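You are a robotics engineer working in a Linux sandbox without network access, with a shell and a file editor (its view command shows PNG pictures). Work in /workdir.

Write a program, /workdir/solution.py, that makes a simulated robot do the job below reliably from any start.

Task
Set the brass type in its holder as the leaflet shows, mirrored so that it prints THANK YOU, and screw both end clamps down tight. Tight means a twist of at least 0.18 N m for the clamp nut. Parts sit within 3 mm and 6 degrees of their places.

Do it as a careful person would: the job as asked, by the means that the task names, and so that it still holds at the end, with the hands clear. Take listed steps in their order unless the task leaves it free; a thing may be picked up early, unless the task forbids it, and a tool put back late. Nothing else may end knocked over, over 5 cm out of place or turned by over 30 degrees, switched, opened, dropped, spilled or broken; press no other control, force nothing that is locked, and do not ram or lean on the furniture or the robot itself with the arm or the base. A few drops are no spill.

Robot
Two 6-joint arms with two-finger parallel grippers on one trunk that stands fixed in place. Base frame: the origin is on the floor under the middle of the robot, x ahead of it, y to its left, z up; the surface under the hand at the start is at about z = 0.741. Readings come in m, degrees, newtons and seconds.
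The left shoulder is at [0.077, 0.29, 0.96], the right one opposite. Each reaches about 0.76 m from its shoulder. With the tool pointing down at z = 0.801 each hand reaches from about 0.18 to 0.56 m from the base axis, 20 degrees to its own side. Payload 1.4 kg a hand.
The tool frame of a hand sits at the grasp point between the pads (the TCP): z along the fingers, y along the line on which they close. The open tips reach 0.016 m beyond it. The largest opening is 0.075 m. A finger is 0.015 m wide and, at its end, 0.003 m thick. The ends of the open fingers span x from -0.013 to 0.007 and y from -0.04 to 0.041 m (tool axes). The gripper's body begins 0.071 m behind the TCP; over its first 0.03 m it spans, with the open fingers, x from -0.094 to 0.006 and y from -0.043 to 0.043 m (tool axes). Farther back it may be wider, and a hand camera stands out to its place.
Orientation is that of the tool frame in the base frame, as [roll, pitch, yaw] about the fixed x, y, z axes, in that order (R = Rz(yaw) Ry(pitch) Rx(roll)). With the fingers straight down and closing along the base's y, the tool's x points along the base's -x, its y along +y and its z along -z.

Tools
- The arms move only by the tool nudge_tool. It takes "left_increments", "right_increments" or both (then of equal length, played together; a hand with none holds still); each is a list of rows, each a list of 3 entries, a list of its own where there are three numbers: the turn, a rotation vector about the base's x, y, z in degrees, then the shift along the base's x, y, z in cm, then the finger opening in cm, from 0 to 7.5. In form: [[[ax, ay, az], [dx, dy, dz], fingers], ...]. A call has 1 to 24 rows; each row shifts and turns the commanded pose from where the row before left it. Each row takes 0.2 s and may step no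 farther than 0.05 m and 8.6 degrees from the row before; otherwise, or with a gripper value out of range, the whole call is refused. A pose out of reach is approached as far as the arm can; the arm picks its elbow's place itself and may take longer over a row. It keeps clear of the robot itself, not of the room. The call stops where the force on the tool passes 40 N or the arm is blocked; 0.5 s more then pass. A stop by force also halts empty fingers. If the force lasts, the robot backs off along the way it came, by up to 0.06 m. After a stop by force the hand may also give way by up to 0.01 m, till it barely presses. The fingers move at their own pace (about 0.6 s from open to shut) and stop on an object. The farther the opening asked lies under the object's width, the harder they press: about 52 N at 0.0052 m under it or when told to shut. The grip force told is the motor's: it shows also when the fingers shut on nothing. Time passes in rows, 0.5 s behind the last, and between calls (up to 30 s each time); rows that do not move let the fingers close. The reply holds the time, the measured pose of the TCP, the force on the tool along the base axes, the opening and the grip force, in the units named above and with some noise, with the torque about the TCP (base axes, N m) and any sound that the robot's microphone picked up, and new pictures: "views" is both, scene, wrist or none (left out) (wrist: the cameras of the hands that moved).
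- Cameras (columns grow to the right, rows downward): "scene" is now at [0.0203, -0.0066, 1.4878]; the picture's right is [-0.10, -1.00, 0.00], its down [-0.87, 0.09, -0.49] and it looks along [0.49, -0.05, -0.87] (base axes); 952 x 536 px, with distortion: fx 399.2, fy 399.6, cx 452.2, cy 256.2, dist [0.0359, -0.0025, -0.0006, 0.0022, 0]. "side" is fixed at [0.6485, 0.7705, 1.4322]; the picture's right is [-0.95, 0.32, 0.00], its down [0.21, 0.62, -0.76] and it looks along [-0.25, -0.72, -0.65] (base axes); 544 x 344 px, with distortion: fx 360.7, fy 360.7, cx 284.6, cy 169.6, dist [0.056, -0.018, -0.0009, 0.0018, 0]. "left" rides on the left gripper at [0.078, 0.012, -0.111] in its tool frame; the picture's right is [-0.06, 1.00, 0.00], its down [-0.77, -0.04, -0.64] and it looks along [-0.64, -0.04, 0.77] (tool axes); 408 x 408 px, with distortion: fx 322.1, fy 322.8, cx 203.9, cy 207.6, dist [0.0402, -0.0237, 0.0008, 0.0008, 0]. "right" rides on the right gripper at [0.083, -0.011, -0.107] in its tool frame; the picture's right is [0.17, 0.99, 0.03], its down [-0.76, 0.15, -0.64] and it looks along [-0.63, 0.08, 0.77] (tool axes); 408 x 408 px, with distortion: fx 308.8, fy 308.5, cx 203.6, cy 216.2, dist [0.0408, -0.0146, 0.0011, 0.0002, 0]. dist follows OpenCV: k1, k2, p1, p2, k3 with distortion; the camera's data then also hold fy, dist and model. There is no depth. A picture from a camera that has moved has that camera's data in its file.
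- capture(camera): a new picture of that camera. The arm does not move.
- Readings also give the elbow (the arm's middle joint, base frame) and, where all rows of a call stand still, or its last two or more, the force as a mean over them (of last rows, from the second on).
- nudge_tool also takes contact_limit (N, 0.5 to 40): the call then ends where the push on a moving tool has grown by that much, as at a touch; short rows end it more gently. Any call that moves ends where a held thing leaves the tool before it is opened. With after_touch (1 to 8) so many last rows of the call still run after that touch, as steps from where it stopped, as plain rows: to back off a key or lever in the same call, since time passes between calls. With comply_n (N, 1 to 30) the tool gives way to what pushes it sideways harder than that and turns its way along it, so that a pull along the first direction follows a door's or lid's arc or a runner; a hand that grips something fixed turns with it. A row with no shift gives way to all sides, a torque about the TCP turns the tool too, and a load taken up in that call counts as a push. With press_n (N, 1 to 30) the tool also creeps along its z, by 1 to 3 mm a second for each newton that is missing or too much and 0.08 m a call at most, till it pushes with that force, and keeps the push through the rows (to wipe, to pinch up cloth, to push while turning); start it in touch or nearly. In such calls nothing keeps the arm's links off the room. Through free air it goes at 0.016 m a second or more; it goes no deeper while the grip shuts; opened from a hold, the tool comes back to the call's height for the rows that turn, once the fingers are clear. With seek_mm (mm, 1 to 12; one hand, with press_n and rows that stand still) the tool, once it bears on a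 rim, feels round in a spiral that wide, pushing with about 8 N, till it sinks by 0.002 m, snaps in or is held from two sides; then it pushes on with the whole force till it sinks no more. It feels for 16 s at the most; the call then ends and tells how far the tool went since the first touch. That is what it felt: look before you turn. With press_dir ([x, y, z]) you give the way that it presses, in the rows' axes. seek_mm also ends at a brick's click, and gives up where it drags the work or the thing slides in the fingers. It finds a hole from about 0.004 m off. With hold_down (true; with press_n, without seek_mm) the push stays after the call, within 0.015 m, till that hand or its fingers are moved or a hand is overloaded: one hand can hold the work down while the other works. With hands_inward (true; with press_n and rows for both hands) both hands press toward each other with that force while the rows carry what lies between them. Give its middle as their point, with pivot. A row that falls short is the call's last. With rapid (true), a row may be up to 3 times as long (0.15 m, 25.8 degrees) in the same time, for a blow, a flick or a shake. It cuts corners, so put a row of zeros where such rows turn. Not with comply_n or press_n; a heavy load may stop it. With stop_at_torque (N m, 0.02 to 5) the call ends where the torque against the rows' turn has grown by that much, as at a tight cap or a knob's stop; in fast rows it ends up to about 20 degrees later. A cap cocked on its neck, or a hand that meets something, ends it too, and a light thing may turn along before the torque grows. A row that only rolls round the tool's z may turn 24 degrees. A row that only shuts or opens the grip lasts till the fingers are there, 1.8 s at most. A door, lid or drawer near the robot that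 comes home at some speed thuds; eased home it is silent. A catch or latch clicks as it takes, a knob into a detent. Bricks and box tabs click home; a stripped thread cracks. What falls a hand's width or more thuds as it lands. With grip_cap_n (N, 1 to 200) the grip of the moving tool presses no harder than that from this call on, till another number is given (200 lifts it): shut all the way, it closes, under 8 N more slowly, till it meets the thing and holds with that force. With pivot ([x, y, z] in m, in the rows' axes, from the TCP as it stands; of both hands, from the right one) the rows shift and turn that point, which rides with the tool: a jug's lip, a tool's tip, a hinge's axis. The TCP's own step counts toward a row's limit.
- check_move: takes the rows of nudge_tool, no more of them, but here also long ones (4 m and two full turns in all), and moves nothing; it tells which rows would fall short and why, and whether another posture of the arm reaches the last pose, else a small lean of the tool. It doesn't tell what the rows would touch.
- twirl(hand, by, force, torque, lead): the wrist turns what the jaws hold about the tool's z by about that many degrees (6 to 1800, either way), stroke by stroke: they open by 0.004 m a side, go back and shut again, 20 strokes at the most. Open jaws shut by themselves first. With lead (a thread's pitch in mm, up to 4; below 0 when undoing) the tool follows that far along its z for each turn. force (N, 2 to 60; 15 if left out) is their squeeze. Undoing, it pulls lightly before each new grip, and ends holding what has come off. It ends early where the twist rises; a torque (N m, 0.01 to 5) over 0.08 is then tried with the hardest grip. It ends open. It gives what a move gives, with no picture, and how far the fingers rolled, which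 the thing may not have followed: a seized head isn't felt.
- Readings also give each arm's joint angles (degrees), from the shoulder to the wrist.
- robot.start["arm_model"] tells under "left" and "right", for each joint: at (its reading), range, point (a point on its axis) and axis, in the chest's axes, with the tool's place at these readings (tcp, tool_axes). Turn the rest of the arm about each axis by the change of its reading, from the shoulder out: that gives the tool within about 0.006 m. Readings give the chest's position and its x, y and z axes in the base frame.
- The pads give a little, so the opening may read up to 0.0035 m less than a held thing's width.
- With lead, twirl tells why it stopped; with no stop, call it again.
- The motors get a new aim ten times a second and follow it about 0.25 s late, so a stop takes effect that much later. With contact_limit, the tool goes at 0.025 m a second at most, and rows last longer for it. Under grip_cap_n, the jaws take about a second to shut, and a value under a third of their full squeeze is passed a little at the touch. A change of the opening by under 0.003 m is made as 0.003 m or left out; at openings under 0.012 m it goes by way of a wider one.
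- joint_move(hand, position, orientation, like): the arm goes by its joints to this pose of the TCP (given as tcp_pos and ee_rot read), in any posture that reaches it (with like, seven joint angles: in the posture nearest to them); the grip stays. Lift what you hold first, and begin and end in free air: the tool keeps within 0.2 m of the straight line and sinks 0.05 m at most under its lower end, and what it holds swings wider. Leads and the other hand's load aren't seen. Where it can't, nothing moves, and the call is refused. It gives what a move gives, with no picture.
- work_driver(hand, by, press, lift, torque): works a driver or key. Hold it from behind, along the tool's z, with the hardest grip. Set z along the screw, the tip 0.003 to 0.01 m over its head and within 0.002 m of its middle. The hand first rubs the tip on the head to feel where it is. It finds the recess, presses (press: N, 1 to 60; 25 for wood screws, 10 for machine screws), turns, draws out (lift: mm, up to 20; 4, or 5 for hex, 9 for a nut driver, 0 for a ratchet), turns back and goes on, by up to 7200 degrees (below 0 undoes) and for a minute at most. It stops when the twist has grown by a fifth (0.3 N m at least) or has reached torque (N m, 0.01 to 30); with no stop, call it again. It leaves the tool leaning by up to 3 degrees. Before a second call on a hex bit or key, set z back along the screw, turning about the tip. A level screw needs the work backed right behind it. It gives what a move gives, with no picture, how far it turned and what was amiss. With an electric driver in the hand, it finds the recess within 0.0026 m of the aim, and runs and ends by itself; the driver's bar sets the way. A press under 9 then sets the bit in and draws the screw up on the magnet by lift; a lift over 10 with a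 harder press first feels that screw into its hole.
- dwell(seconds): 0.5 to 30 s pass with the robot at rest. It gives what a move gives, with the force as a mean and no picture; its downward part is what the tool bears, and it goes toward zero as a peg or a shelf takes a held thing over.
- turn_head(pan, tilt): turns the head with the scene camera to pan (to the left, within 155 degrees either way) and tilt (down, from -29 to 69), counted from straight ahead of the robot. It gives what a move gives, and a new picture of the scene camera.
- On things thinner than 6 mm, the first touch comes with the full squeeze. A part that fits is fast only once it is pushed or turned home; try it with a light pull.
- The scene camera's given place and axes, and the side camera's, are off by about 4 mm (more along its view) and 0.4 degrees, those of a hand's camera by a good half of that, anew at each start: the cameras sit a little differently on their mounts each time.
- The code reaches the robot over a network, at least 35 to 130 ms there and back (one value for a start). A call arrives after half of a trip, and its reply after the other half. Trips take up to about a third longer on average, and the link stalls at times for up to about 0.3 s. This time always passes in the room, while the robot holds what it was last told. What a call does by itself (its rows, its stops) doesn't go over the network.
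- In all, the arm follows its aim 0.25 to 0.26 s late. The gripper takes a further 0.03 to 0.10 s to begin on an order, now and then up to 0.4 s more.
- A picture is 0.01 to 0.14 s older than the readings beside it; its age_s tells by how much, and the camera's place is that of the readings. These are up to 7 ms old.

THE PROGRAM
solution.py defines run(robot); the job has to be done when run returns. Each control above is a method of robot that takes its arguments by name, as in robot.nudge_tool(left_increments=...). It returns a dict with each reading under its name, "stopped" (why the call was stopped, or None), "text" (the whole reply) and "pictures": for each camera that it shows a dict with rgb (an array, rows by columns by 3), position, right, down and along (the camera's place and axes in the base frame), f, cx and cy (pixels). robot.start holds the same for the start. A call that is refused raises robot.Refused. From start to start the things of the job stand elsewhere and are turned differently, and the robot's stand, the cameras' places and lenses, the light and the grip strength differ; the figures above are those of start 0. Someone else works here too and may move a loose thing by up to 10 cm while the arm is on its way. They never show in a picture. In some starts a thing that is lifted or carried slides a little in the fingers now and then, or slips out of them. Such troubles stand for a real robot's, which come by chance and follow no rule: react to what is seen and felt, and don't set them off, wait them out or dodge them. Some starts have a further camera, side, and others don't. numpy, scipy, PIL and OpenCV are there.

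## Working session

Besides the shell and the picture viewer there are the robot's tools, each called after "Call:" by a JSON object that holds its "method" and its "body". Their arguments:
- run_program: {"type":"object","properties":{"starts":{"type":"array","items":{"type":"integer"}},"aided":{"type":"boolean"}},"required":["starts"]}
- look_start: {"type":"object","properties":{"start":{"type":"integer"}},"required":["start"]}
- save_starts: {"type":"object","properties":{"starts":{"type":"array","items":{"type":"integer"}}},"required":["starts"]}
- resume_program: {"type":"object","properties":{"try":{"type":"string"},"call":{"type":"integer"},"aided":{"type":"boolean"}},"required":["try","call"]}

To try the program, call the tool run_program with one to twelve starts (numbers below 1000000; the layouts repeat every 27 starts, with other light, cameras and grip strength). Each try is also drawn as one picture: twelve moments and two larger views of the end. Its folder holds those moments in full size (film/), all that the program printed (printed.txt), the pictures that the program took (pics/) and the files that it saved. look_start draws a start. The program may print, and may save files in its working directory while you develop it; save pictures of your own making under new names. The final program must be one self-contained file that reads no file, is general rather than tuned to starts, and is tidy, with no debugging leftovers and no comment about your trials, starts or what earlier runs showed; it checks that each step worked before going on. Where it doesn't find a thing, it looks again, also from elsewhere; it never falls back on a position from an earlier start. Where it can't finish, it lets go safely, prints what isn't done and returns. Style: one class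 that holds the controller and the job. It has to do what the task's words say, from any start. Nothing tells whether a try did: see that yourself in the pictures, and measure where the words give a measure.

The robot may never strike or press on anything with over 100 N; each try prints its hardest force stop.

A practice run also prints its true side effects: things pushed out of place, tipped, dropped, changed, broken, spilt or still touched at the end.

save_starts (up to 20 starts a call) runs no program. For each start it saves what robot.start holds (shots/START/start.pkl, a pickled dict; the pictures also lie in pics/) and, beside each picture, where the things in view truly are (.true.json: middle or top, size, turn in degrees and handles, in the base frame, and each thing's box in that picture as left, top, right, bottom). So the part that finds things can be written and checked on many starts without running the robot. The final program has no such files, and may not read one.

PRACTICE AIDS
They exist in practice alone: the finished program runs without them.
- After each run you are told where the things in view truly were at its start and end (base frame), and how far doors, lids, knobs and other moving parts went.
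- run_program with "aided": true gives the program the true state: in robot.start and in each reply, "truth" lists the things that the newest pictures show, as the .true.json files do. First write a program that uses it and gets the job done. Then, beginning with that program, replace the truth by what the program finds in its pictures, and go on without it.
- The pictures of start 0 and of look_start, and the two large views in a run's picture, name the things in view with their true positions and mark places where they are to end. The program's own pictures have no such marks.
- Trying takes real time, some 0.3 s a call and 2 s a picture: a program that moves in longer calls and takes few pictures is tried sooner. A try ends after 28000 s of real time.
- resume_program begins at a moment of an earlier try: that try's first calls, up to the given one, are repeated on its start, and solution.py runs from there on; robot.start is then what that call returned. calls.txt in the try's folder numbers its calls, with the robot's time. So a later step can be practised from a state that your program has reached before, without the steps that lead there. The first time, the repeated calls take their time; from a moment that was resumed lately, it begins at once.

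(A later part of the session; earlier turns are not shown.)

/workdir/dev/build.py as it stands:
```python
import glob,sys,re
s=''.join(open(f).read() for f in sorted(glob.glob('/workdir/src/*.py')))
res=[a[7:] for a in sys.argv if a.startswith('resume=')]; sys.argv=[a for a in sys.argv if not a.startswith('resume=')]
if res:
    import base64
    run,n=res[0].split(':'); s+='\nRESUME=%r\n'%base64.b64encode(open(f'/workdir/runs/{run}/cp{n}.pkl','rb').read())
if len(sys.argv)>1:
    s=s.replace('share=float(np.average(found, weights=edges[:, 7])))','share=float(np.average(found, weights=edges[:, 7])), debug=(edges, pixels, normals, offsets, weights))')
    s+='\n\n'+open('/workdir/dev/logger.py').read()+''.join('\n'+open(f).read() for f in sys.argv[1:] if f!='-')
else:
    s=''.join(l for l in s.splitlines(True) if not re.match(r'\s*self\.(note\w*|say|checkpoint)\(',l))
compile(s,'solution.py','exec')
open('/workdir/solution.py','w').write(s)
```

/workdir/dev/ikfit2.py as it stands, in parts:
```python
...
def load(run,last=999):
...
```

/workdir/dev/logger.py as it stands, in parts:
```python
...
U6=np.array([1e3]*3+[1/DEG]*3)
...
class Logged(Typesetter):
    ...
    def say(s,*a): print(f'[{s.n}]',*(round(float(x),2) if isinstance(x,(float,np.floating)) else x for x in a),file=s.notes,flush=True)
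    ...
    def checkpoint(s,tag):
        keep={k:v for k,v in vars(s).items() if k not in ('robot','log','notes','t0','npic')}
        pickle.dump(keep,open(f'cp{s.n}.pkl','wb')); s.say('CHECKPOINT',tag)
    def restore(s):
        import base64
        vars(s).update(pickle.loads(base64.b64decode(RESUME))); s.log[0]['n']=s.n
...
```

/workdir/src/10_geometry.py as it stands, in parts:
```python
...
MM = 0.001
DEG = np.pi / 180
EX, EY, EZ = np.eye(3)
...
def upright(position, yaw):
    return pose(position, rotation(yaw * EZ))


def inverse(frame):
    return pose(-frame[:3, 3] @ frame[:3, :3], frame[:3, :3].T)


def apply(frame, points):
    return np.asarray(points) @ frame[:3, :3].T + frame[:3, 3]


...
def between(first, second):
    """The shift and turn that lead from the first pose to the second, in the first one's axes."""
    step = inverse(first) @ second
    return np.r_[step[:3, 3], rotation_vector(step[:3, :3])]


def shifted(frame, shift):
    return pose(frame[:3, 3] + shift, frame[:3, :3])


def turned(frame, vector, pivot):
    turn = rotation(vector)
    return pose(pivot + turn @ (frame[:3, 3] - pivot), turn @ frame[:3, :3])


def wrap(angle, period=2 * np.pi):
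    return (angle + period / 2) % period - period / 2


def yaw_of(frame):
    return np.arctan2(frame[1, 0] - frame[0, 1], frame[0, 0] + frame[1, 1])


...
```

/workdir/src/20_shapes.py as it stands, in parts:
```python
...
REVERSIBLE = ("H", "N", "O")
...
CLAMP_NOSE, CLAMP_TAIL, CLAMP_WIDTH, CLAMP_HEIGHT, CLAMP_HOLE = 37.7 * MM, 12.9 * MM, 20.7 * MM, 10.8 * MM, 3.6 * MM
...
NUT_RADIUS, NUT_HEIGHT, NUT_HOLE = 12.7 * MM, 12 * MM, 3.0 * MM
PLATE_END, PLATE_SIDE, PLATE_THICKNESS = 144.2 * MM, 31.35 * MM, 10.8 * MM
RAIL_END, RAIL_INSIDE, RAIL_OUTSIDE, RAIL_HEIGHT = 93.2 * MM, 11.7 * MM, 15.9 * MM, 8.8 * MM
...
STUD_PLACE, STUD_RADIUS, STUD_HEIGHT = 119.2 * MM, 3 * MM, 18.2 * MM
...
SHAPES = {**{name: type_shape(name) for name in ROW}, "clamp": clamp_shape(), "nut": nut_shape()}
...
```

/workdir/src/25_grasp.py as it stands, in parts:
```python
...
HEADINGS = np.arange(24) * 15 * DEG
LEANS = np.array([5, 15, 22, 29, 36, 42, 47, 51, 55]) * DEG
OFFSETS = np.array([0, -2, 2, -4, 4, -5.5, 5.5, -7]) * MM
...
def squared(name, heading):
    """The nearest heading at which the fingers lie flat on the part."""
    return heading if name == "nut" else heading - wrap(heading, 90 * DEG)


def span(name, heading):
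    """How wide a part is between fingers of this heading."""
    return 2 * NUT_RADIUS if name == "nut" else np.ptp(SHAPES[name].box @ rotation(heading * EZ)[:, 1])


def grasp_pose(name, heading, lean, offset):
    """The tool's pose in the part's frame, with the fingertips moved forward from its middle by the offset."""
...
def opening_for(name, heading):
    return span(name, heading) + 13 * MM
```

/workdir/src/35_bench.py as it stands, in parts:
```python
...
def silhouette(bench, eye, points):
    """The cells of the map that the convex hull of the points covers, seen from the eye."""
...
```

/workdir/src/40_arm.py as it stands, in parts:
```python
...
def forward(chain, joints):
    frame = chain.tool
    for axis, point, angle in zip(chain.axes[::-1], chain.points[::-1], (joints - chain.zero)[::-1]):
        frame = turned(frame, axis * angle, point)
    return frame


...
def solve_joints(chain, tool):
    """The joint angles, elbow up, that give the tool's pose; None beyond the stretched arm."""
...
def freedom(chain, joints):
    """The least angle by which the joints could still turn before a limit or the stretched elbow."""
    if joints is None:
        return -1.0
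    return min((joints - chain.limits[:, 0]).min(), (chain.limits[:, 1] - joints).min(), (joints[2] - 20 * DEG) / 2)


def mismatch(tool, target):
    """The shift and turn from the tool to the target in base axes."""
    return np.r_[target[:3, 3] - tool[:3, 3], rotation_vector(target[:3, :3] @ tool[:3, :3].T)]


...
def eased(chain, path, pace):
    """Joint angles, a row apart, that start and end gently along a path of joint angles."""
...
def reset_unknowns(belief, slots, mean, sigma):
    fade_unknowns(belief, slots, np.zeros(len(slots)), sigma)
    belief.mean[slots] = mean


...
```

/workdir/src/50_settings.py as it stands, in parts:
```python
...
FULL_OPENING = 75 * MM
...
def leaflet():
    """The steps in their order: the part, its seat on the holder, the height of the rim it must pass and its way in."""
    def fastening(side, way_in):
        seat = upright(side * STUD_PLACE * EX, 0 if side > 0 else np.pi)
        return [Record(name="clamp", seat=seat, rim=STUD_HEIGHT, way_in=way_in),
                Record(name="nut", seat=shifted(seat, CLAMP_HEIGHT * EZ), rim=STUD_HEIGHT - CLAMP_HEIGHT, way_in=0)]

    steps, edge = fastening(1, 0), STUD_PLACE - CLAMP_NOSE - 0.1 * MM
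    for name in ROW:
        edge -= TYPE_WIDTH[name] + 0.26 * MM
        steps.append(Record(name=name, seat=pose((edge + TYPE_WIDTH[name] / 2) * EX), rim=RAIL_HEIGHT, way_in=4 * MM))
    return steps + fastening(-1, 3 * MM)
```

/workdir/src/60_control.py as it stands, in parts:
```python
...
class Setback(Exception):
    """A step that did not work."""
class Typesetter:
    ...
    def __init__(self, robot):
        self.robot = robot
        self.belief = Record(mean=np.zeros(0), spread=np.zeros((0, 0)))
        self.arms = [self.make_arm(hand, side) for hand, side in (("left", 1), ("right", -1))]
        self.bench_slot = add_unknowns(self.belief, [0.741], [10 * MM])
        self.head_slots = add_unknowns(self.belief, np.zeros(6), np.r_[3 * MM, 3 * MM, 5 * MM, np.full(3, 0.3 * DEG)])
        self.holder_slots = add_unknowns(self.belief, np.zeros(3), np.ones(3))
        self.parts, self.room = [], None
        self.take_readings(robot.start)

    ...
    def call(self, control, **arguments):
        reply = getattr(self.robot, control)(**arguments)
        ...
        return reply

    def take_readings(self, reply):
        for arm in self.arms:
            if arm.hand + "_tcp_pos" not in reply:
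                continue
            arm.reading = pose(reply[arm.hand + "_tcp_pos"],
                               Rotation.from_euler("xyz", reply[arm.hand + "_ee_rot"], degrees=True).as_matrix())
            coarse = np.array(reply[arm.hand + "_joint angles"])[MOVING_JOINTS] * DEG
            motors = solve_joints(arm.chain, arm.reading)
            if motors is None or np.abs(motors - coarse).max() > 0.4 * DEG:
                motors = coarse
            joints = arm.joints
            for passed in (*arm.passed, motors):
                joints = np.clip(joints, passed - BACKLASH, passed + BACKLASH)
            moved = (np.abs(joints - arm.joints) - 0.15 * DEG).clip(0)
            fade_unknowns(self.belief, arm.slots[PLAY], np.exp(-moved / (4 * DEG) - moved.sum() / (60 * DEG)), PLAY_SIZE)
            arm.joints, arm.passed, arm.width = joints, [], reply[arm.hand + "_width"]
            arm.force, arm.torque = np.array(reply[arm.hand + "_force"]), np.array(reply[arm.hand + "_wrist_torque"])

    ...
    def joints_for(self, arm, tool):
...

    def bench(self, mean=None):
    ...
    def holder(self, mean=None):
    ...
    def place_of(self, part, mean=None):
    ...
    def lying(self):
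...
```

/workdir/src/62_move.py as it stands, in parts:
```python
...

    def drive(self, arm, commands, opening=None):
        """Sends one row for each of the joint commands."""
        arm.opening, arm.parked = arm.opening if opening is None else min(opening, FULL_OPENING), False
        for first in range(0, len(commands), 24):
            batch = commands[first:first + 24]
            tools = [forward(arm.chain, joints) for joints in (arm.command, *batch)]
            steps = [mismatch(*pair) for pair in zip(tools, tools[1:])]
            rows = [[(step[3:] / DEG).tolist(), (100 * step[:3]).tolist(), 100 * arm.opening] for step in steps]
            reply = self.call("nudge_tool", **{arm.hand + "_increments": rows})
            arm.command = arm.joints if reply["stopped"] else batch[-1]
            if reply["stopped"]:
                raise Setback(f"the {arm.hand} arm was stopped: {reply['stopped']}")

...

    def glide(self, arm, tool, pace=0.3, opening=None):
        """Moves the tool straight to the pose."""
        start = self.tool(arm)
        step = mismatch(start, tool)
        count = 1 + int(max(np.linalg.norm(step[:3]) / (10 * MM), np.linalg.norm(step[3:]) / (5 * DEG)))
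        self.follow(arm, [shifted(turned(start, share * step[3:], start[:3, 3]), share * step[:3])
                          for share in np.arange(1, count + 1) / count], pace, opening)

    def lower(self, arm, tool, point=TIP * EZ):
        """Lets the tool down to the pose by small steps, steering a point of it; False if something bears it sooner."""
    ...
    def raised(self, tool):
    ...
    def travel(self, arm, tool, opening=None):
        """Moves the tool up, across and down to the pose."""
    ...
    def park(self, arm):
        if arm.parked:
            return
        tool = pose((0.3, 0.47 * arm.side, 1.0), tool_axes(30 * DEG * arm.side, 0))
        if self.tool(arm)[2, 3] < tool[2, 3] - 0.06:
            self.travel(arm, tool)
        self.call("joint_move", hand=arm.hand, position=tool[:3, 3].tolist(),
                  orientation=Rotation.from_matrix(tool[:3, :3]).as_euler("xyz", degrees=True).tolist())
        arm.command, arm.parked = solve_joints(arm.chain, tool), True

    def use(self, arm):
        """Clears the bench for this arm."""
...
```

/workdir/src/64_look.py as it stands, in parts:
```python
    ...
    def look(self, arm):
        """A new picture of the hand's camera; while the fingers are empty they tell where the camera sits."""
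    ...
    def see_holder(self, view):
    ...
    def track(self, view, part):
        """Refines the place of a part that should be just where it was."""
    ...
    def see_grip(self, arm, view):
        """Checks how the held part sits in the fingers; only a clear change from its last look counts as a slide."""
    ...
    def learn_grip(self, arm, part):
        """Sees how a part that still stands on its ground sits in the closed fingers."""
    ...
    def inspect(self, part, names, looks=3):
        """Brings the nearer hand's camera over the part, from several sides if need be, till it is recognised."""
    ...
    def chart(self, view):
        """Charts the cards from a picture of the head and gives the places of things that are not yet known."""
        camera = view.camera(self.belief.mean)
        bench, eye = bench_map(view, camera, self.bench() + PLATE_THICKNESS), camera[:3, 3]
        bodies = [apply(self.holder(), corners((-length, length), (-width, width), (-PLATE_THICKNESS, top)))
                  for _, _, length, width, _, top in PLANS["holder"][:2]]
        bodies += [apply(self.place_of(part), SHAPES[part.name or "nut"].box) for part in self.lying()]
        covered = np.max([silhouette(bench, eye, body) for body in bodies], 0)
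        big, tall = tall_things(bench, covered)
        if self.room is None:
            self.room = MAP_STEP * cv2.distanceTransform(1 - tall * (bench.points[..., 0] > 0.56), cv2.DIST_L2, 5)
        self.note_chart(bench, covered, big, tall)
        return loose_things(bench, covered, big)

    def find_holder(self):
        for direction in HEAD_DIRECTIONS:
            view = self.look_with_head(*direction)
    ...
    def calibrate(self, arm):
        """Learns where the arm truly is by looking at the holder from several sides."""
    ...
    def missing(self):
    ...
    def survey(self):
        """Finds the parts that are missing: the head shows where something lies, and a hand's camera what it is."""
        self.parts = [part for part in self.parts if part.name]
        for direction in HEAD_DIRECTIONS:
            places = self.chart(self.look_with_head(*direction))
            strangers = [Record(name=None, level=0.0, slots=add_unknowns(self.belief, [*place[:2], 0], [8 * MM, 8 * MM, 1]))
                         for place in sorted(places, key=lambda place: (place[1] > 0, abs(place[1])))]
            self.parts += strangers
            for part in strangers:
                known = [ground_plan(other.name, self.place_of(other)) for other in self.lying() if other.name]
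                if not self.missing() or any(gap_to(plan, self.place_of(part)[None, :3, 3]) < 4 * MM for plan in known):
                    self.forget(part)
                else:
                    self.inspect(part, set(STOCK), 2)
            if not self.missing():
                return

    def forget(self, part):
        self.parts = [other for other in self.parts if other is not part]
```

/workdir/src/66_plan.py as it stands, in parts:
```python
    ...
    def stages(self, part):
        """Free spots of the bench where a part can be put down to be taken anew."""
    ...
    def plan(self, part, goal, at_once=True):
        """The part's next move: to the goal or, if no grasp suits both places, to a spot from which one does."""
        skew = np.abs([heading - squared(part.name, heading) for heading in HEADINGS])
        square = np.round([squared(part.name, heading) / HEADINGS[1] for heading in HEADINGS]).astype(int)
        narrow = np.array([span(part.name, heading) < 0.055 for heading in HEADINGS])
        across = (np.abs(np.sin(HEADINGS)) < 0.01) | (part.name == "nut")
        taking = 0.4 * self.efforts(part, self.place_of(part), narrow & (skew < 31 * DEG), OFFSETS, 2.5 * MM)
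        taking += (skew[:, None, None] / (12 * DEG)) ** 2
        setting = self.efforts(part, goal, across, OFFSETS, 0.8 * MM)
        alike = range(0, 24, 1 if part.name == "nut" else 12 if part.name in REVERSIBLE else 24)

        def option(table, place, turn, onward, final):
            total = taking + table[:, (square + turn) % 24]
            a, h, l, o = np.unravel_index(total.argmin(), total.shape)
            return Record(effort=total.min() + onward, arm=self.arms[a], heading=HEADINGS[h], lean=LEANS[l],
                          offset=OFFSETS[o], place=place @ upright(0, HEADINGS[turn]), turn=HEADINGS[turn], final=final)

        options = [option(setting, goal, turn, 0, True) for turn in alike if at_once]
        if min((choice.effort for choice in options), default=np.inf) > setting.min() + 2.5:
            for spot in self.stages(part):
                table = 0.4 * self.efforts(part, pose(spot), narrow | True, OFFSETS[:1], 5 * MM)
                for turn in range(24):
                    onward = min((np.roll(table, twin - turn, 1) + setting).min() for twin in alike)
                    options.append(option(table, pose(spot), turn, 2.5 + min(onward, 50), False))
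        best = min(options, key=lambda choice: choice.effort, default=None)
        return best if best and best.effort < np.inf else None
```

```bash
cd /workdir; cat src/30_vision.py src/35_bench.py; python3 - <<'E'
import json,glob
from collections import Counter
c=Counter()
for f in glob.glob('/workdir/shots/*/pics/*.true.json')+glob.glob('/workdir/shots/*/*.true.json'):
    d=json.load(open(f))
    for t in (d if isinstance(d,list) else d.get('things',[])): c[(t['name'],t.get('tilt'))]+=1
print(c)
E
```

```text
# ---------------------------------------------------------------- pictures

SCATTER = np.random.default_rng(0).normal(size=(60, 6)) * np.linspace(0, 1.5, 60)[:, None] ** 0.5


def make_view(picture):
    axes = Rotation.from_matrix(np.c_[picture["right"], picture["down"], picture["along"]]).as_matrix()
    focal = np.array([picture["f"], picture.get("fy", picture["f"])], float)
    return Record(image=np.asarray(picture["rgb"], np.float32), pose=pose(picture["position"], axes), focal=focal,
                  centre=np.array([picture["cx"], picture["cy"]], float),
                  lens=np.array(picture.get("dist", np.zeros(5)), float), blockers=[])


def project(view, points):
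    """Pixels of points given in the camera's frame."""
    flat = np.clip(points[..., :2] / np.maximum(points[..., 2:], 1e-3), -2, 2)
    x, y = flat[..., 0], flat[..., 1]
    k1, k2, p1, p2, k3 = view.lens
    r2 = x * x + y * y
    gain = 1 + r2 * (k1 + r2 * (k2 + r2 * k3))
    bent = np.stack([x * gain + 2 * p1 * x * y + p2 * (r2 + 2 * x * x),
                     y * gain + p1 * (r2 + 2 * y * y) + 2 * p2 * x * y], -1)
    return bent * view.focal + view.centre


def in_sight(view, points, blockers=(), margin=1.5 * MM, border=4):
    """Which of the points, given in the camera's frame, show in the picture."""
    pixels = project(view, points)
    seen = (np.abs(points[..., :2]).max(-1) < 1.6 * points[..., 2]) & (points[..., 2] > 0.02)
    seen &= ((pixels > border) & (pixels < np.array(view.image.shape[1::-1]) - 1 - border)).all(-1)
    for frame, planes in [*view.blockers, *blockers]:
        local = inverse(frame)
        seen[seen] = ~hidden(local[:3, 3], apply(local, points[seen]), planes, margin)
    return seen


def sample(image, pixels):
    pixels = pixels.astype(np.float32)
    return cv2.remap(image, pixels[..., 0], pixels[..., 1], cv2.INTER_CUBIC, borderMode=cv2.BORDER_REPLICATE)


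def flatten(view, plane, half, step, blockers=()):
    """The picture as seen square on to the xy plane of a pose in the camera's frame; rows run along y."""
    xs, ys = (np.arange(-round(h / step), round(h / step) + 1) * step for h in np.broadcast_to(half, 2))
    grid = np.stack(np.meshgrid(xs, ys, [0.0]), -1)[:, :, 0]
    points = apply(plane, grid)
    return sample(view.image, project(view, points)), in_sight(view, points, blockers, border=1), grid


def find_edges(image, pixels, normals, looks, reach):
    """For each pixel, how far along its normal the likeliest edges lie, and how far each is to be trusted."""
    offsets = np.arange(-reach - 3, reach + 3.01, 0.5)
    along = normals[:, ::-1] * [-1, 1]
    line = pixels[:, None] + offsets[:, None] * normals[:, None]
    profile = np.mean([sample(image, line + side * along[:, None]) for side in (-1.2, 0, 1.2)], 0)
    slope = 2 * gaussian_filter1d(profile, 1.3, axis=1, order=1, mode="nearest")
    strength = np.where(looks[:, None] <= TINT, np.linalg.norm(slope, axis=2),
                        np.einsum("nkc,nc->nk", slope, EDGE_COLOUR[looks]))
    inner = strength[:, 1:-1]
    peaks = inner.clip(0) * (inner > strength[:, :-2]) * (inner >= strength[:, 2:]) * (np.abs(offsets[1:-1]) <= reach)
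    greening = gaussian_filter1d(greenness(profile), 4, axis=1, order=1, mode="nearest")[:, 1:-1]
    trust = (1 - 4 / (peaks + 2)).clip(0) * np.where(looks[:, None] == TINT, (greening / 0.02).clip(0.15, 1), 1)
    rows, best = np.arange(len(pixels))[:, None], np.argsort(-trust, axis=1)[:, :int(1 + min(reach / 2, 6))]
    before, top, after = (strength[rows, best + k] for k in range(3))
    fine = 0.25 * (before - after) / np.minimum(before - 2 * top + after, -1e-9)
    return offsets[best + 1] + np.clip(fine, -0.5, 0.5), trust[rows, best]


def align(jacobian, offsets, trust, steps, prior, astray, blur):
    """Draws each trial step on to the edges nearest to it; gives the best step, its misses and its weights."""
    for scale in (*np.geomspace(blur, 0.8, 6), None):
        misses = offsets - (steps @ jacobian.T)[..., None]
        weights = trust / (1 + (misses / (scale or 1.0)) ** 2) ** 2
        nearest = weights.argmax(2)[..., None]
        misses, weights = (np.take_along_axis(values, nearest, 2)[..., 0] for values in (misses, weights))
        if scale:
            pull = (weights[..., None] * jacobian).transpose(0, 2, 1) / (0.7 * scale) ** 2
            steps = steps + np.linalg.solve(pull @ jacobian + prior,
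                                            pull @ misses[..., None] - prior @ (astray + steps)[..., None])[..., 0]
    best = np.argmax(weights.sum(1) - 0.3 * np.einsum("si,ij,sj->s", astray + steps, prior, astray + steps))
    return steps[best], misses[best], weights[best]


def fit_shape(view, outline, guess, spread, blockers=()):
    """Fits a shape's edges to the picture, starting from poses around its guessed one in the camera's frame.

    Spread is the covariance of the guess. The result holds the pose, the information that the picture
    gives on it, the number of edge points in sight and the share of them that were found.
    """
    prior, estimate = np.linalg.inv(spread), guess
    for reach in (None, 4, 2.5):
        eye = inverse(estimate)[:3, 3]
        seen = in_sight(view, apply(estimate, outline.edges[:, :3]), blockers)
        for planes in outline.solids:
            seen &= ~hidden(eye, outline.edges[:, :3], planes, -0.05 * MM)
        edges = outline.edges[seen]
        if len(edges) < 8:
            return Record(pose=guess, information=np.zeros((6, 6)), count=0, share=0.0)
        points, looks = edges[:, :3], edges[:, 6].astype(int)
        pixels = project(view, apply(estimate, points))
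        moves = np.stack([project(view, apply(estimate, points + 1e-5 * e)) - pixels for e in np.eye(3)], 2) / 1e-5
        normals = unit(np.einsum("nij,nj->ni", moves, edges[:, 3:6]))[:, ::-1] * [-1, 1]
        pull = np.einsum("ni,nij->nj", normals, moves)
        jacobian, steps = np.c_[pull, np.cross(points, pull)], np.zeros((1, 6))
        if reach is None:
            steps = SCATTER @ np.linalg.cholesky(spread).T
            reach = np.clip(round(3 * np.percentile(np.std(steps @ jacobian.T, 0), 80)), 4, 40)
        offsets, trust = find_edges(view.image, pixels, normals, looks, reach)
        if (looks == PALE).any():
            found = pixels[:, None] + offsets[..., None] * normals[:, None]
            gaps = np.linalg.norm(found[:, :, None] - pixels[looks == PALE], axis=3).min(2)
            trust = np.where((looks[:, None] == PALE) | (gaps > 2.5) | (len(steps) > 1), trust, trust.clip(0, 0.15))
        step, misses, weights = align(jacobian, offsets, trust * edges[:, 7:], steps, prior, between(guess, estimate),
                                      max(reach / 4, 1.2))
        estimate = estimate @ screw(step)
    found = (np.abs(misses) < 0.9) & (weights > 0.04 * edges[:, 7])
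    return Record(pose=estimate, information=(jacobian * weights[:, None]).T @ jacobian / 0.6 ** 2, count=len(edges),
                  share=float(np.average(found, weights=edges[:, 7])))


def correlate(feature, valid, template, mask):
    """Normalised correlation of a masked template with the valid part of a feature picture."""
    def slide(picture, kernel):
        return cv2.matchTemplate(picture.astype(np.float32), kernel.astype(np.float32), cv2.TM_CCORR)

    feature = (feature - feature[valid].mean()) * valid
    count = np.maximum(slide(valid, mask), 1)
    mean, level = slide(feature, mask) / count, slide(valid, template * mask) / count
    variance = np.maximum(slide(feature ** 2, mask) / count - mean ** 2, 0)
    contrast = np.maximum(slide(valid, template ** 2 * mask) / count - level ** 2, 1e-3)
    score = (slide(feature, template * mask) / count - mean * level) / np.sqrt((variance + 1e-3) * contrast)
    return score * np.clip(count / mask.sum() / 0.85, 0, 1)


def paint(rings, yaw, half, step):
    """Outlines, turned by yaw and filled, on the same grid as a flattened picture."""
    size, fine = 2 * round(half / step) + 1, 4
    canvas = np.zeros((size * fine, size * fine), np.uint8)
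    turn = rotation(yaw * EZ)[:2, :2]
    cv2.fillPoly(canvas, [np.round(16 * ((np.asarray(r) @ turn.T / step + size / 2) * fine - 0.5)).astype(np.int32)
                          for r in rings], 255, shift=4)
    return cv2.resize(canvas, (size, size), interpolation=cv2.INTER_AREA).astype(np.float32) / 255


def best_match(feature, valid, grid, templates):
    """The score, yaw and place of the best of the (yaw, template, mask) triples."""
    best = (-1.0, 0.0, np.zeros(3))
    for yaw, template, mask in templates if valid.any() else ():
        scores = correlate(feature, valid, template, mask)
        row, column = np.unravel_index(scores.argmax(), scores.shape)
        if scores[row, column] > best[0]:
            best = (float(scores[row, column]), yaw, grid[row + len(mask) // 2, column + len(mask) // 2])
    return best


def greenness(image):
    return np.log((image[..., 1] + 8).clip(1) / (image[..., 0] + 8).clip(1))


def match_type(view, foot, radius, names, yaws=np.arange(36) * 10 * DEG):
    """Scores each letter near a guessed foot pose in the camera's frame; gives name: (score, pose)."""
    step, half = 0.8 * MM, 14.4 * MM
    image, valid, grid = flatten(view, foot @ pose(TYPE_HEIGHT * EZ), radius + half, step)
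    feature = np.sqrt(image[..., :2].mean(2).clip(0) / 255) * 4
    result = {}
    for name in names:
        rings = [MM * np.array(ring) for ring in GLYPHS[name]]
        wide, deep = TYPE_WIDTH[name] / 2 - 0.3 * MM, TYPE_DEPTH / 2 - 0.8 * MM
        templates = ((yaw, cv2.GaussianBlur(paint(rings, yaw, half, step), None, 0.7),
                      paint([rectangle(-wide, wide, -deep, deep)], yaw, half, step)) for yaw in yaws)
        score, yaw, place = best_match(feature, valid, grid, templates)
        result[name] = (score, foot @ upright(place, yaw))
    return result


def match_nut(view, foot, radius):
    step, half = 0.8 * MM, 17.6 * MM
    image, valid, grid = flatten(view, foot @ pose(NUT_HEIGHT * EZ), radius + half, step)
    feature = np.log(image[..., 0].clip(0) + 15) - 1.5 * greenness(image).clip(0, None)
    ring = paint([arc(0, 0, NUT_RADIUS), arc(0, 0, NUT_HOLE)], 0, half, step)
    mask = paint([arc(0, 0, 16.5 * MM)], 0, half, step) + 4 * paint([arc(0, 0, 5 * MM)], 0, half, step)
    score, _, place = best_match(feature, valid, grid, [(0, cv2.GaussianBlur(ring, None, 0.7), mask)])
    return score, foot @ pose(place)


def match_clamp(view, middle, radius):
    """Finds the clamp's dark outline near a guessed pose of its middle; gives the score and the middle's pose."""
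    step, half = 1.2 * MM, 39.6 * MM
    top = middle @ pose(CLAMP_HEIGHT * EZ)
    image, valid, grid = flatten(view, top, radius + half, step)
    feature = -np.log(image[..., 1].clip(0) + 15) - 1.5 * greenness(image).clip(0, None)
    eye, length = inverse(top)[:3, 3], (CLAMP_NOSE + CLAMP_TAIL) / 2
    box = corners((-length, length), (-CLAMP_WIDTH / 2, CLAMP_WIDTH / 2), (-CLAMP_HEIGHT, 0))
    templates = []
    for yaw in np.arange(30) * 6 * DEG:
        points = box @ rotation(yaw * EZ).T
        shadow = (eye + (points - eye) * eye[2] / (eye[2] - points[:, 2:]))[:, :2]
        body = paint([shadow[ConvexHull(shadow).vertices]], 0, half, step)
        templates.append((yaw, body, cv2.dilate(body, np.ones((9, 9), np.uint8))))
    score, yaw, place = best_match(feature, valid, grid, templates)
    return score, middle @ upright(place, yaw)


def hole_contrast(view, clamp):
    """How much darker than its rim the picture is where a clamp of this pose would have its hole."""
    image, valid, grid = flatten(view, clamp @ pose(CLAMP_HEIGHT * EZ), 8 * MM, 0.5 * MM)
    radius = np.linalg.norm(grid, axis=2)
    hole, rim = valid & (radius < 2.8 * MM), valid & (radius > 4.8 * MM) & (radius < 7.5 * MM)
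    if hole.sum() < 30 or rim.sum() < 60:
        return None
    return float(np.log((np.median(image[rim]) + 6) / (image[hole].mean() + 6)))


ROUGH = np.diag([3 * MM, 3 * MM, 5 * MM, 3 * DEG, 3 * DEG, 6 * DEG]) ** 2


def suggestions(view, middle, radius, names):
    """Likely parts near a guessed pose of a middle in the camera's frame, as (score, name, pose), best first."""
    found = []
    letters = match_type(view, middle, radius, [name for name in names if name in ROW])
    ranking = sorted(letters, key=lambda name: -letters[name][0])
    scores = [letters[name][0] for name in ranking] + [0, 0]
    if scores[0] > 0.75 and scores[0] - scores[1] > 0.05:
        name = ranking[0]
        found += [(scores[0] + 0.1, name, letters[name][1] @ upright(0, turn))
                  for turn in ((0, 90 * DEG) if name == "O" else (0,))]
    if "nut" in names:
        score, place = match_nut(view, middle, radius)
        found.append((score, "nut", place))
    if "clamp" in names:
        score, place = match_clamp(view, middle, radius + 8 * MM)
        ways = [place @ upright(0, turn) @ pose(-CLAMP_MIDDLE * EX) for turn in (0, np.pi)]
        holes = [hole_contrast(view, fit_shape(view, SHAPES["clamp"], way, ROUGH).pose) for way in ways]
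        if None not in holes and abs(holes[0] - holes[1]) > 0.08:
            found.append((score, "clamp", ways[int(np.argmax(holes))]))
    return sorted((entry for entry in found if entry[0] > 0.65), key=lambda entry: -entry[0])


# ---------------------------------------------------------------- the bench as the head camera sees it

SLACK = np.diag(np.repeat([1.5 * MM, 0.5 * DEG], 3) ** 2)
MAP_STEP, MAP_HALF, MAP_MIDDLE = 2 * MM, (0.36, 0.66), 0.54 * EX


def bench_map(view, camera, height):
    """The picture laid on a level plane, with how unlike the bench each cell looks (0 to 1)."""
    plane = pose(MAP_MIDDLE + height * EZ)
    image, valid, grid = flatten(view, inverse(camera) @ plane, MAP_HALF, MAP_STEP)
    tint = greenness(image)
    usual = np.median(tint[valid & (tint > 0.5 * np.percentile(tint[valid], 85))])
    return Record(image=image, points=apply(plane, grid), odd=np.where(valid, np.clip(1.7 - 2 * tint / usual, 0, 1), 1),
                  light=np.median(image[valid & (tint > 0.8 * usual)], 0))


def map_cells(points):
    """The rows and columns of a bench map under the points."""
    cells = np.round((points[..., :2] - MAP_MIDDLE[:2] + MAP_HALF) / MAP_STEP).astype(int)
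    cells = np.clip(cells, 0, np.round(2 * np.array(MAP_HALF) / MAP_STEP).astype(int))
    return cells[..., 1], cells[..., 0]


def disc(radius):
    size = 2 * round(radius / MAP_STEP) + 1
    return cv2.getStructuringElement(cv2.MORPH_ELLIPSE, (size, size))


def silhouette(bench, eye, points):
    """The cells of the map that the convex hull of the points covers, seen from the eye."""
    level = bench.points[0, 0, 2]
    rows, columns = map_cells(eye + (points - eye) * (eye[2] - level) / (eye[2] - points[:, 2:]))
    cover = np.zeros(bench.odd.shape, np.uint8)
    cv2.fillConvexPoly(cover, cv2.convexHull(np.c_[columns, rows].astype(np.int32)), 1)
    return cover


def guess_holder(bench):
    """The pose of a plate that lies on the bench behind a red stripe, or None."""
    red = (greenness(bench.image) < -0.5) & (bench.image[..., 0] > 1.6 * bench.image[..., 2])
    count, labels = cv2.connectedComponents(red.astype(np.uint8))
    inside = corners(np.linspace(-1, 1, 24) * (PLATE_END - 6 * MM), np.array([-1, 0, 1]) * (PLATE_SIDE - 7 * MM), (0,))
    outside = corners(np.linspace(-1, 1, 24) * PLATE_END, np.array([-1, 1]) * (PLATE_SIDE + 16 * MM), (0,))
    best, found = 0.55, None
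    for stripe in (bench.points[labels == label] for label in range(1, count)):
        if not 30 < len(stripe) < 250:
            continue
        along = np.linalg.eigh(np.cov(stripe[:, :2].T))[1][:, 1]
        for yaw in np.arctan2(along[1], along[0]) + np.array([0, 180])[:, None].repeat(7, 1).ravel() * DEG \
                + np.tile(np.arange(-3, 4), 2) * DEG:
            guess = upright(stripe.mean(0), yaw) @ pose((PLATE_SIDE + STRIPE_INSIDE) / 2 * EY)
            score = np.subtract(*(bench.odd[map_cells(apply(guess, part))].mean() for part in (inside, outside)))
            if score > best:
                best, found = score, guess
    return found


def fit_holder(view, guess, spread, blockers):
    """Fits the holder's edges; from a rough guess, first its plate alone."""
    if np.trace(spread[:3, :3]) > (4 * MM) ** 2:
        for _ in range(2):
            rough = fit_shape(view, PLATE, guess, spread + SLACK, blockers)
            guess = rough.pose
        spread = np.linalg.inv(np.linalg.inv(spread + SLACK) + blunted(rough, 1.5 * MM, 1.5 * DEG))
    return fit_shape(view, HOLDER, guess, 2 * spread + SLACK, blockers)


def tall_things(bench, covered):
    """The cells that big things cover, such as the leaflet and the proof card, beyond the bench's near side."""
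    clear = cv2.morphologyEx((bench.odd < 0.5).astype(np.uint8) | covered, cv2.MORPH_OPEN, disc(4 * MM))
    _, labels, sizes, _ = cv2.connectedComponentsWithStats(clear)
    other = (labels != 1 + sizes[1:, cv2.CC_STAT_AREA].argmax()).astype(np.uint8)
    big = cv2.dilate(cv2.morphologyEx(other, cv2.MORPH_OPEN, disc(26 * MM)), disc(12 * MM)) & other
    return big, big & (np.cumsum(1 - other, axis=1) > 20)


def loose_things(bench, covered, big):
    """Places where something of a part's size lies that neither the known things nor the big ones account for."""
    evidence = np.where(cv2.dilate(covered | big, disc(3 * MM)), 0, bench.odd).astype(np.float32)
    evidence = cv2.morphologyEx(evidence, cv2.MORPH_OPEN, disc(4 * MM))
    density = cv2.GaussianBlur(evidence, None, 6 * MM / MAP_STEP)
    crowding, places = cv2.GaussianBlur(big.astype(np.float32), None, 14 * MM / MAP_STEP), []
    while density.max() > 0.35:
        cell = np.unravel_index(density.argmax(), density.shape)
        x, y, _ = bench.points[cell]
        if crowding[cell] < 0.2 and x > 0.2 and abs(y) < 0.6 and np.hypot(x - 0.06, abs(y) - 0.3) < 0.75:
            places.append(bench.points[cell])
        density[np.linalg.norm(bench.points - bench.points[cell], axis=2) < 27 * MM] = 0
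    return places
Counter({('end clamp', 0): 240, ('clamp nut', 0): 240, ('letter t type', 0): 120, ('letter h type', 0): 120, ('letter a type', 0): 120, ('letter n type', 0): 120, ('letter k type', 0): 120, ('heart type', 0): 120, ('letter y type', 0): 120, ('letter o type', 0): 120, ('letter u type', 0): 120, ('proof card', 0): 16, ('leaflet', 0): 4})
```

```bash
cd /workdir; python3 - <<'E'
def sub(f,a,b,n=1):
    s=open(f).read(); assert s.count(a)>=1,(f,a); open(f,'w').write(s.replace(a,b))
sub('src/60_control.py','''            for passed in (*arm.passed, motors):''','''            for passed in (motors,) if reply.get("stopped") else (*arm.passed, motors):''')
sub('src/60_control.py','''arm.joints, arm.passed, arm.width = joints, [], reply''','''arm.joints, arm.motors, arm.passed, arm.width = joints, motors, [], reply''')
sub('src/60_control.py','''self.parts, self.room = [], None''','''self.parts, self.room, self.steps = [], None, leaflet()''')
s=open('src/62_move.py').read()
a=s.index('    def drive('); b=s.index('    def glide(')
s=s[:a]+'''    def anchor(self, arm, joints):
        """Commands the pose outright, so that the rows that follow start from a known one."""
        tool = forward(arm.chain, joints)
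        reply = self.call("joint_move", hand=arm.hand, position=tool[:3, 3].tolist(),
                          orientation=Rotation.from_matrix(tool[:3, :3]).as_euler("xyz", degrees=True).tolist())
        arm.command = arm.motors if reply["stopped"] else joints

    def drive(self, arm, commands, opening=None, passed=(), **stop):
        """Sends one row for each of the joint commands; False if a stop on torque, when asked for, ended them."""
        arm.opening, arm.parked = arm.opening if opening is None else min(opening, FULL_OPENING), False
        for first in range(0, len(commands), 24):
            batch, arm.passed = commands[first:first + 24], passed if first + 24 >= len(commands) else ()
            tools = [forward(arm.chain, joints) for joints in (arm.command, *batch)]
            steps = [mismatch(*pair) for pair in zip(tools, tools[1:])]
            rows = [[(step[3:] / DEG).tolist(), (100 * step[:3]).tolist(), 100 * arm.opening] for step in steps]
            reply = self.call("nudge_tool", **{arm.hand + "_increments": rows}, **stop)
            arm.command = arm.motors if reply["stopped"] else batch[-1]
            if reply["stopped"]:
                self.say("STOPPED", reply["stopped"])
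                if stop and "torque" in reply["stopped"]:
                    return False
                raise Setback(reply["stopped"])
            if "out of reach" in reply["text"]:
                self.anchor(arm, arm.command)
        return True

    def set_fingers(self, arm, opening):
        self.drive(arm, [arm.command] * 2, opening)

    def follow(self, arm, tools, pace=1.0, opening=None, **stop):
        """Leads the tool through the poses, asking as much more of each joint as friction holds it back."""
        path = [self.joints_for(arm, tool) for tool in tools]
        if min(freedom(arm.chain, joints) for joints in path) < 0:
            raise Setback(f"a pose is beyond the {arm.hand} arm's reach")
        commands, strain, reached, run = [], arm.command - arm.joints, arm.joints, np.zeros(6)
        for joints in eased(arm.chain, [arm.joints, *path], pace):
            step = np.where(np.abs(joints - reached) > 0.12 * DEG, joints - reached, 0)
            strain = np.select([step > 0, step < 0], arm.lag, strain)
            reached, run = reached + step, np.where(step * run < 0, step, run + step)
            commands.append(joints + strain)
        finished = self.drive(arm, commands + commands[-1:], opening, path[:-1], **stop)
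        if not stop:
            surprise = (arm.command - arm.joints - arm.lag).clip(-0.4 * DEG, 0.4 * DEG)
            arm.lag += 0.25 * np.array([run > 3 * DEG, run < -3 * DEG]) * surprise
        return finished

'''+s[b:]
s=s.replace('''        self.call("joint_move", hand=arm.hand, position=tool[:3, 3].tolist(),
                  orientation=Rotation.from_matrix(tool[:3, :3]).as_euler("xyz", degrees=True).tolist())
        arm.command, arm.parked = solve_joints(arm.chain, tool), True''','''        self.anchor(arm, solve_joints(arm.chain, tool))
        arm.parked = True''')
open('src/62_move.py','w').write(s)

sub('src/50_settings.py','''        return [Record(name="clamp", seat=seat, rim=STUD_HEIGHT, way_in=way_in),
                Record(name="nut", seat=shifted(seat, CLAMP_HEIGHT * EZ), rim=STUD_HEIGHT - CLAMP_HEIGHT, way_in=0)]''',
'''        return [Record(name="clamp", seat=seat, rim=STUD_HEIGHT, way_in=way_in, part=None),
                Record(name="nut", seat=shifted(seat, CLAMP_HEIGHT * EZ), rim=THREAD_LENGTH, way_in=0, part=None)]''')
sub('src/50_settings.py','rim=RAIL_HEIGHT, way_in=4 * MM))','rim=RAIL_HEIGHT, way_in=4 * MM, part=None))')
sub('src/50_settings.py','+ 0.26 * MM','+ 0.18 * MM')
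sub('src/50_settings.py','STOCK = ','THREAD_LENGTH, THREAD_LEAD = 5.5 * MM, 1 * MM / (2 * np.pi)\nSNUG_TORQUE, TIGHT_TORQUE = 0.12, 0.33\nSTOCK = ')

sub('src/64_look.py','''        bodies += [apply(self.place_of(part), SHAPES[part.name or "nut"].box) for part in self.lying()]
        covered = np.max([silhouette(bench, eye, body) for body in bodies], 0)
''','''        covered = np.max([silhouette(bench, eye, body) for body in bodies], 0)
        for part in self.lying():
            cells = silhouette(bench, eye, apply(self.place_of(part), SHAPES[part.name or "nut"].box))
            self.say("    fit odd", part.name, bench.odd[cells > 0].mean())
            if bench.odd[cells > 0].mean() < 0.15:
                self.forget(part)
            else:
                covered |= cells
''')
sub('src/64_look.py','''            if not self.missing():
                return

    def forget''','''            if not self.missing() and not any(part.name for part in strangers):
                return

    def forget''')
sub('src/66_plan.py','''        taking = 0.4 * self.efforts(part, self.place_of(part), narrow & (skew < 31 * DEG), OFFSETS, 2.5 * MM)''','''        offsets = OFFSETS[:1] if part.name == "nut" else OFFSETS
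        taking = 0.4 * self.efforts(part, self.place_of(part), narrow & (skew < 31 * DEG), offsets, 2.5 * MM)''')
sub('src/66_plan.py','''        setting = self.efforts(part, goal, across, OFFSETS, 0.8 * MM)
''','''        setting = self.efforts(part, goal, across, offsets, 0.8 * MM)
        sweeps = clockwise_room(setting)
        if part.name == "nut":
            setting += (150 * DEG / (sweeps + DEG)) ** 2
''')
sub('src/66_plan.py','''turn=HEADINGS[turn], final=final)''','''turn=HEADINGS[turn], final=final,
                          sweep=sweeps[a, (square[h] + turn) % 24, l, o])''')
open('src/25_grasp.py','a').write('''

def clockwise_room(efforts):
    """For each grasp in a table of efforts, how far its heading can turn clockwise through possible grasps."""
    runs = np.cumprod([np.roll(efforts < np.inf, count, 1) for count in range(14)], 0)
    return runs[1:].sum(0) * HEADINGS[1]
''')
E
cat > src/68_job.py <<'E'

    # ------------------------------------------------------------ handling a part

    def pick(self, part, move):
        """Comes down on the part by steps, with a look at each, grips it and lifts it."""
        arm, grasp = move.arm, grasp_pose(part.name, move.heading, move.lean, move.offset)
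        self.use(arm)
        self.travel(arm, shifted(self.place_of(part) @ grasp, 30 * MM * EZ), opening_for(part.name, move.heading))
        if not self.track(self.look(arm), part):
            self.forget(part)
            raise Setback(f"the {part.name} is not where it was")
        self.glide(arm, shifted(self.place_of(part) @ grasp, 7 * MM * EZ), 0.2)
        self.track(self.look(arm), part)
        self.lower(arm, self.place_of(part) @ grasp)
        self.say("  grasp error", between(self.place_of(part) @ grasp, self.tool(arm)) * U6)
        self.set_fingers(arm, 0)
        self.say("  width", arm.width * 1e3, span(part.name, squared(part.name, move.heading)) * 1e3)
        if not -3 * MM < arm.width - span(part.name, squared(part.name, move.heading)) < 1 * MM:
            raise Setback(f"the {part.name} was not gripped")
        self.learn_grip(arm, part)
        self.say("  moved by closing", self.offset(arm, self.place_of(part)) * U6)
        self.glide(arm, self.raised(self.tool(arm)))

    def carried(self, arm, place):
        """The tool's pose that puts the held part in this place."""
        return place @ inverse(arm.grip)

    def offset(self, arm, place):
        """How far the held part is from this place, in the place's axes."""
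        return between(place, self.tool(arm) @ arm.grip)

    def touch_down(self, arm, place):
        """Lowers the held part on to the place till something bears it; gives its offset from there."""
        self.lower(arm, self.carried(arm, shifted(place, -4 * MM * EZ)), arm.grip[:3, 3])
        self.say("  touched down", self.offset(arm, place) * U6)
        return self.offset(arm, place)

    def open_up(self, arm):
        """Takes the strain off the joints, so that the hand does not spring away, and opens the fingers."""
        self.drive(arm, [arm.joints + (arm.command - arm.joints).clip(*arm.lag[::-1])])
        arm.held = None
        self.set_fingers(arm, arm.width + 12 * MM)

    def let_go(self, arm, level):
        """Leaves the held part standing on this level above the bench; True if it is then seen there."""
        part, place = arm.held, self.tool(arm) @ arm.grip
        part.level = level
        reset_unknowns(self.belief, part.slots, [*place[:2, 3], yaw_of(place)], [1.5 * MM, 1.5 * MM, 3 * DEG])
        self.open_up(arm)
        self.glide(arm, shifted(self.tool(arm), 30 * MM * EZ), 0.2)
        view = self.look(arm)
        self.see_holder(view)
        if self.track(view, part) or self.inspect(part, {part.name}):
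            return True
        self.forget(part)
        return False

    def check_approach(self, arm):
        view = self.look(arm)
        self.see_grip(arm, view)
        self.see_holder(view)

    def put_down(self, arm, place):
        self.travel(arm, self.carried(arm, shifted(place, 25 * MM * EZ)))
        self.check_approach(arm)
        self.glide(arm, self.carried(arm, shifted(place, 2 * MM * EZ)), 0.15)
        self.touch_down(arm, place)
        self.let_go(arm, 0.0)

    def seat(self, step, back=0.0, height=0.0, turn=0.0):
        """A step's seat, or a place to its left and above it."""
        return self.holder() @ shifted(step.seat, (-back, 0, height)) @ upright(0, turn)

    def come_over(self, arm, step, turn, height):
        """Brings the held part from well above its seat down to this height, clear of its neighbour."""
        above = self.carried(arm, self.seat(step, step.way_in, 36 * MM - step.seat[2, 3], turn))
        if np.linalg.norm((above - self.tool(arm))[:2, 3]) > 15 * MM:
            self.travel(arm, above)
        else:
            self.follow(arm, [shifted(self.tool(arm), 10 * MM * EZ), above], 0.15)
        self.check_approach(arm)
        self.glide(arm, self.carried(arm, self.seat(step, step.way_in, height, turn)), 0.15)
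        self.check_approach(arm)
        self.say("  over", self.offset(arm, self.seat(step, turn=turn)) * U6)

    def insert(self, step, move):
        """Sets the held type or clamp down in its seat, and tries anew whenever it lands on a rim."""
        arm, part = move.arm, move.arm.held
        for _ in range(8):
            self.come_over(arm, step, move.turn, step.rim + 7 * MM)
            error = self.touch_down(arm, self.seat(step, turn=move.turn))
            if error[2] < 3 * MM and abs(error[0]) < 1.3 * MM:
                if self.let_go(arm, PLATE_THICKNESS) and self.sits(step, part):
                    step.part = part
                return
        raise Setback(f"the {step.name} did not go into its seat")

    def sits(self, step, part):
        error = between(self.seat(step), self.place_of(part))
        self.say("SITS", part.name, error * U6)
        turn = 0 if part.name == "nut" else wrap(error[5], np.pi if part.name in REVERSIBLE else 2 * np.pi)
        return np.linalg.norm(error[:3]) < 2.5 * MM and abs(turn) < 5 * DEG

    # ------------------------------------------------------------ the nuts

    def stroke(self, arm, step, tool, sweep):
        """Turns the gripped nut clockwise from this pose of the tool; True once it is tight."""
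        def along(angle):
            return shifted(turned(tool, -angle * EZ, self.seat(step)[:3, 3]), -angle * THREAD_LEAD * EZ)

        def progress():
            return sweep / 2 - mismatch(along(sweep / 2), self.tool(arm))[5]

        twists = []
        while progress() < sweep - 5 * DEG and len(twists) < 30:
            angles = np.linspace(progress(), sweep, 30)[1:]
            if self.follow(arm, [along(angle) for angle in angles], 0.8, stop_at_torque=SNUG_TORQUE):
                break
            for angle in np.arange(progress(), sweep, 3 * DEG)[1:7]:
                self.drive(arm, [self.joints_for(arm, along(angle))] * 2)
                twists.append(arm.torque[2])
                self.say("   twist", angle / DEG, progress() / DEG, arm.torque * 100, arm.force)
                if min(twists[-2:]) > TIGHT_TORQUE and len(twists) > 1:
                    self.say("TIGHT", (step.turned + progress()) / DEG)
                    return True
        step.turned += progress()
        self.say("  stroke", step.turned / DEG, mismatch(along(sweep), self.tool(arm)) * U6, arm.torque[2], arm.width * 1e3)
        return False

    def start_nut(self, step, move):
        """Sets the held nut on its stud and turns it till a light pull shows that the thread has taken it."""
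        arm, nut = move.arm, move.arm.held
        for _ in range(8):
            self.travel(arm, self.carried(arm, self.seat(step, 0, 25 * MM, move.turn)))
            self.come_over(arm, step, move.turn, step.rim + 8 * MM)
            if np.linalg.norm(self.touch_down(arm, self.seat(step, 0, step.rim, move.turn))[:2]) > 1.5 * MM:
                continue
            step.turned = 0.0
            self.stroke(arm, step, self.carried(arm, self.seat(step, 0, step.rim - 3 * MM, move.turn)), move.sweep)
            before = self.tool(arm)
            self.glide(arm, shifted(before, 9 * MM * EZ), 0.1)
            self.say("  pulled", mismatch(before, self.tool(arm)) * U6, arm.force)
            if self.tool(arm)[2, 3] < before[2, 3] + 4 * MM:
                step.part, nut.level = nut, PLATE_THICKNESS + CLAMP_HEIGHT
                reset_unknowns(self.belief, nut.slots, [*self.seat(step)[:2, 3], 0], [1 * MM, 1 * MM, 1])
                self.open_up(arm)
                return
        raise Setback("the thread did not take the nut")

    def tighten(self, step):
        """Screws the started nut down, stroke by stroke."""
        move = self.plan_strokes(step)
        arm, grasp = move.arm, grasp_pose("nut", move.heading, move.lean, 0)
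        self.say("STROKES", arm.hand, move.heading / DEG, move.lean / DEG, move.sweep / DEG)

        def grasping(turn=0.0):
            return self.seat(step, 0, max(THREAD_LENGTH - step.turned * THREAD_LEAD, 0) + 1 * MM, turn) @ grasp

        self.use(arm)
        self.travel(arm, shifted(grasping(), 15 * MM * EZ), opening_for("nut", 0))
        self.see_holder(self.look(arm))
        self.glide(arm, grasping(), 0.15)
        for count in range(int(1.5 * THREAD_LENGTH / THREAD_LEAD / move.sweep)):
            self.say("  regrip", mismatch(grasping(), self.tool(arm)) * U6)
            self.set_fingers(arm, 0)
            if not -3 * MM < arm.width - 2 * NUT_RADIUS < 1 * MM:
                raise Setback("the nut was not gripped")
            tight = self.stroke(arm, step, grasping(), move.sweep)
            self.open_up(arm)
            if tight:
                return
            if count % 3 == 1:
                self.see_holder(self.look(arm))
            self.follow(arm, [grasping(turn) for turn in np.linspace(-move.sweep, 0, 30)[1:]])
        raise Setback("the nut did not get tight")

    # ------------------------------------------------------------ the job

    def next_move(self, step):
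        if step.name in self.missing():
            self.survey()
        choices = [(part, self.plan(part, self.seat(step))) for part in self.loose() if part.name == step.name]
        choices = [choice for choice in choices if choice[1]]
        if not choices:
            raise Setback(f"no grasp was found for the {step.name}")
        return min(choices, key=lambda choice: choice[1].effort)

    def loose(self):
        return [part for part in self.lying() if part.name and all(part is not step.part for step in self.steps)]

    def free_hands(self):
        """Puts down what a hand still holds and opens its fingers."""
        for arm in self.arms:
            if arm.held and arm.width > 8 * MM:
                place = self.tool(arm) @ arm.grip
                spot = min(self.stages(arm.held), key=lambda spot: np.linalg.norm(spot - place[:3, 3]))
                self.put_down(arm, upright(spot, yaw_of(place)))
            elif arm.opening == 0:
                self.forget(arm.held)
                self.open_up(arm)

    def complete(self, step):
        """Does one step of the leaflet, beginning anew after each setback."""
        for _ in range(8):
            self.checkpoint("step " + step.name)
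            try:
                self.free_hands()
                if step.part is None:
                    part, move = self.next_move(step)
                    self.say("MOVE", part.name, move.arm.hand, move.heading / DEG, move.lean / DEG, move.offset * 1e3, move.final, move.effort)
                    self.pick(part, move)
                    if not move.final:
                        self.put_down(move.arm, move.place)
                    else:
                        (self.start_nut if step.name == "nut" else self.insert)(step, move)
                if step.part and step.name == "nut":
                    self.tighten(step)
                if step.part:
                    return True
            except (Setback, self.robot.Refused) as setback:
                self.say("SETBACK", setback)
                print(f"{step.name}: {setback}")
        return False

    def prepare(self):
        self.find_holder()
        for arm in self.arms:
            self.calibrate(arm)
        self.survey()

    def work(self):
        self.prepare()
        for step in self.steps:
            step.done = getattr(step, "done", False) or self.complete(step)
            if not step.done:
                break
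        for arm in self.arms:
            self.park(arm)
E
cat >> src/66_plan.py <<'E'

    def plan_strokes(self, step):
        """The grasp of a nut on its stud from which it can be turned farthest in one stroke."""
        efforts = self.efforts(step.part, self.seat(step), HEADINGS >= 0, OFFSETS[:1], 1.5 * MM)
        sweeps = clockwise_room(np.where(efforts < 25, efforts, np.inf))
        if not sweeps.any():
            raise Setback("there is no room to turn the nut")
        a, h, l, o = np.unravel_index((sweeps - 0.3 * np.abs(LEANS - 15 * DEG)[:, None]).argmax(), sweeps.shape)
        return Record(arm=self.arms[a], heading=HEADINGS[h], lean=LEANS[l], sweep=sweeps[a, h, l, o])
E
python3 - <<'E'
s=open('/workdir/dev/logger.py').read()
s=s.replace("    def restore(s):","    def prepare(s):\n        if 'RESUME' not in globals(): super().prepare()\n    def restore(s):")
open('/workdir/dev/logger.py','w').write(s)
E
python3 dev/build.py -
```

```text
(no output)
```

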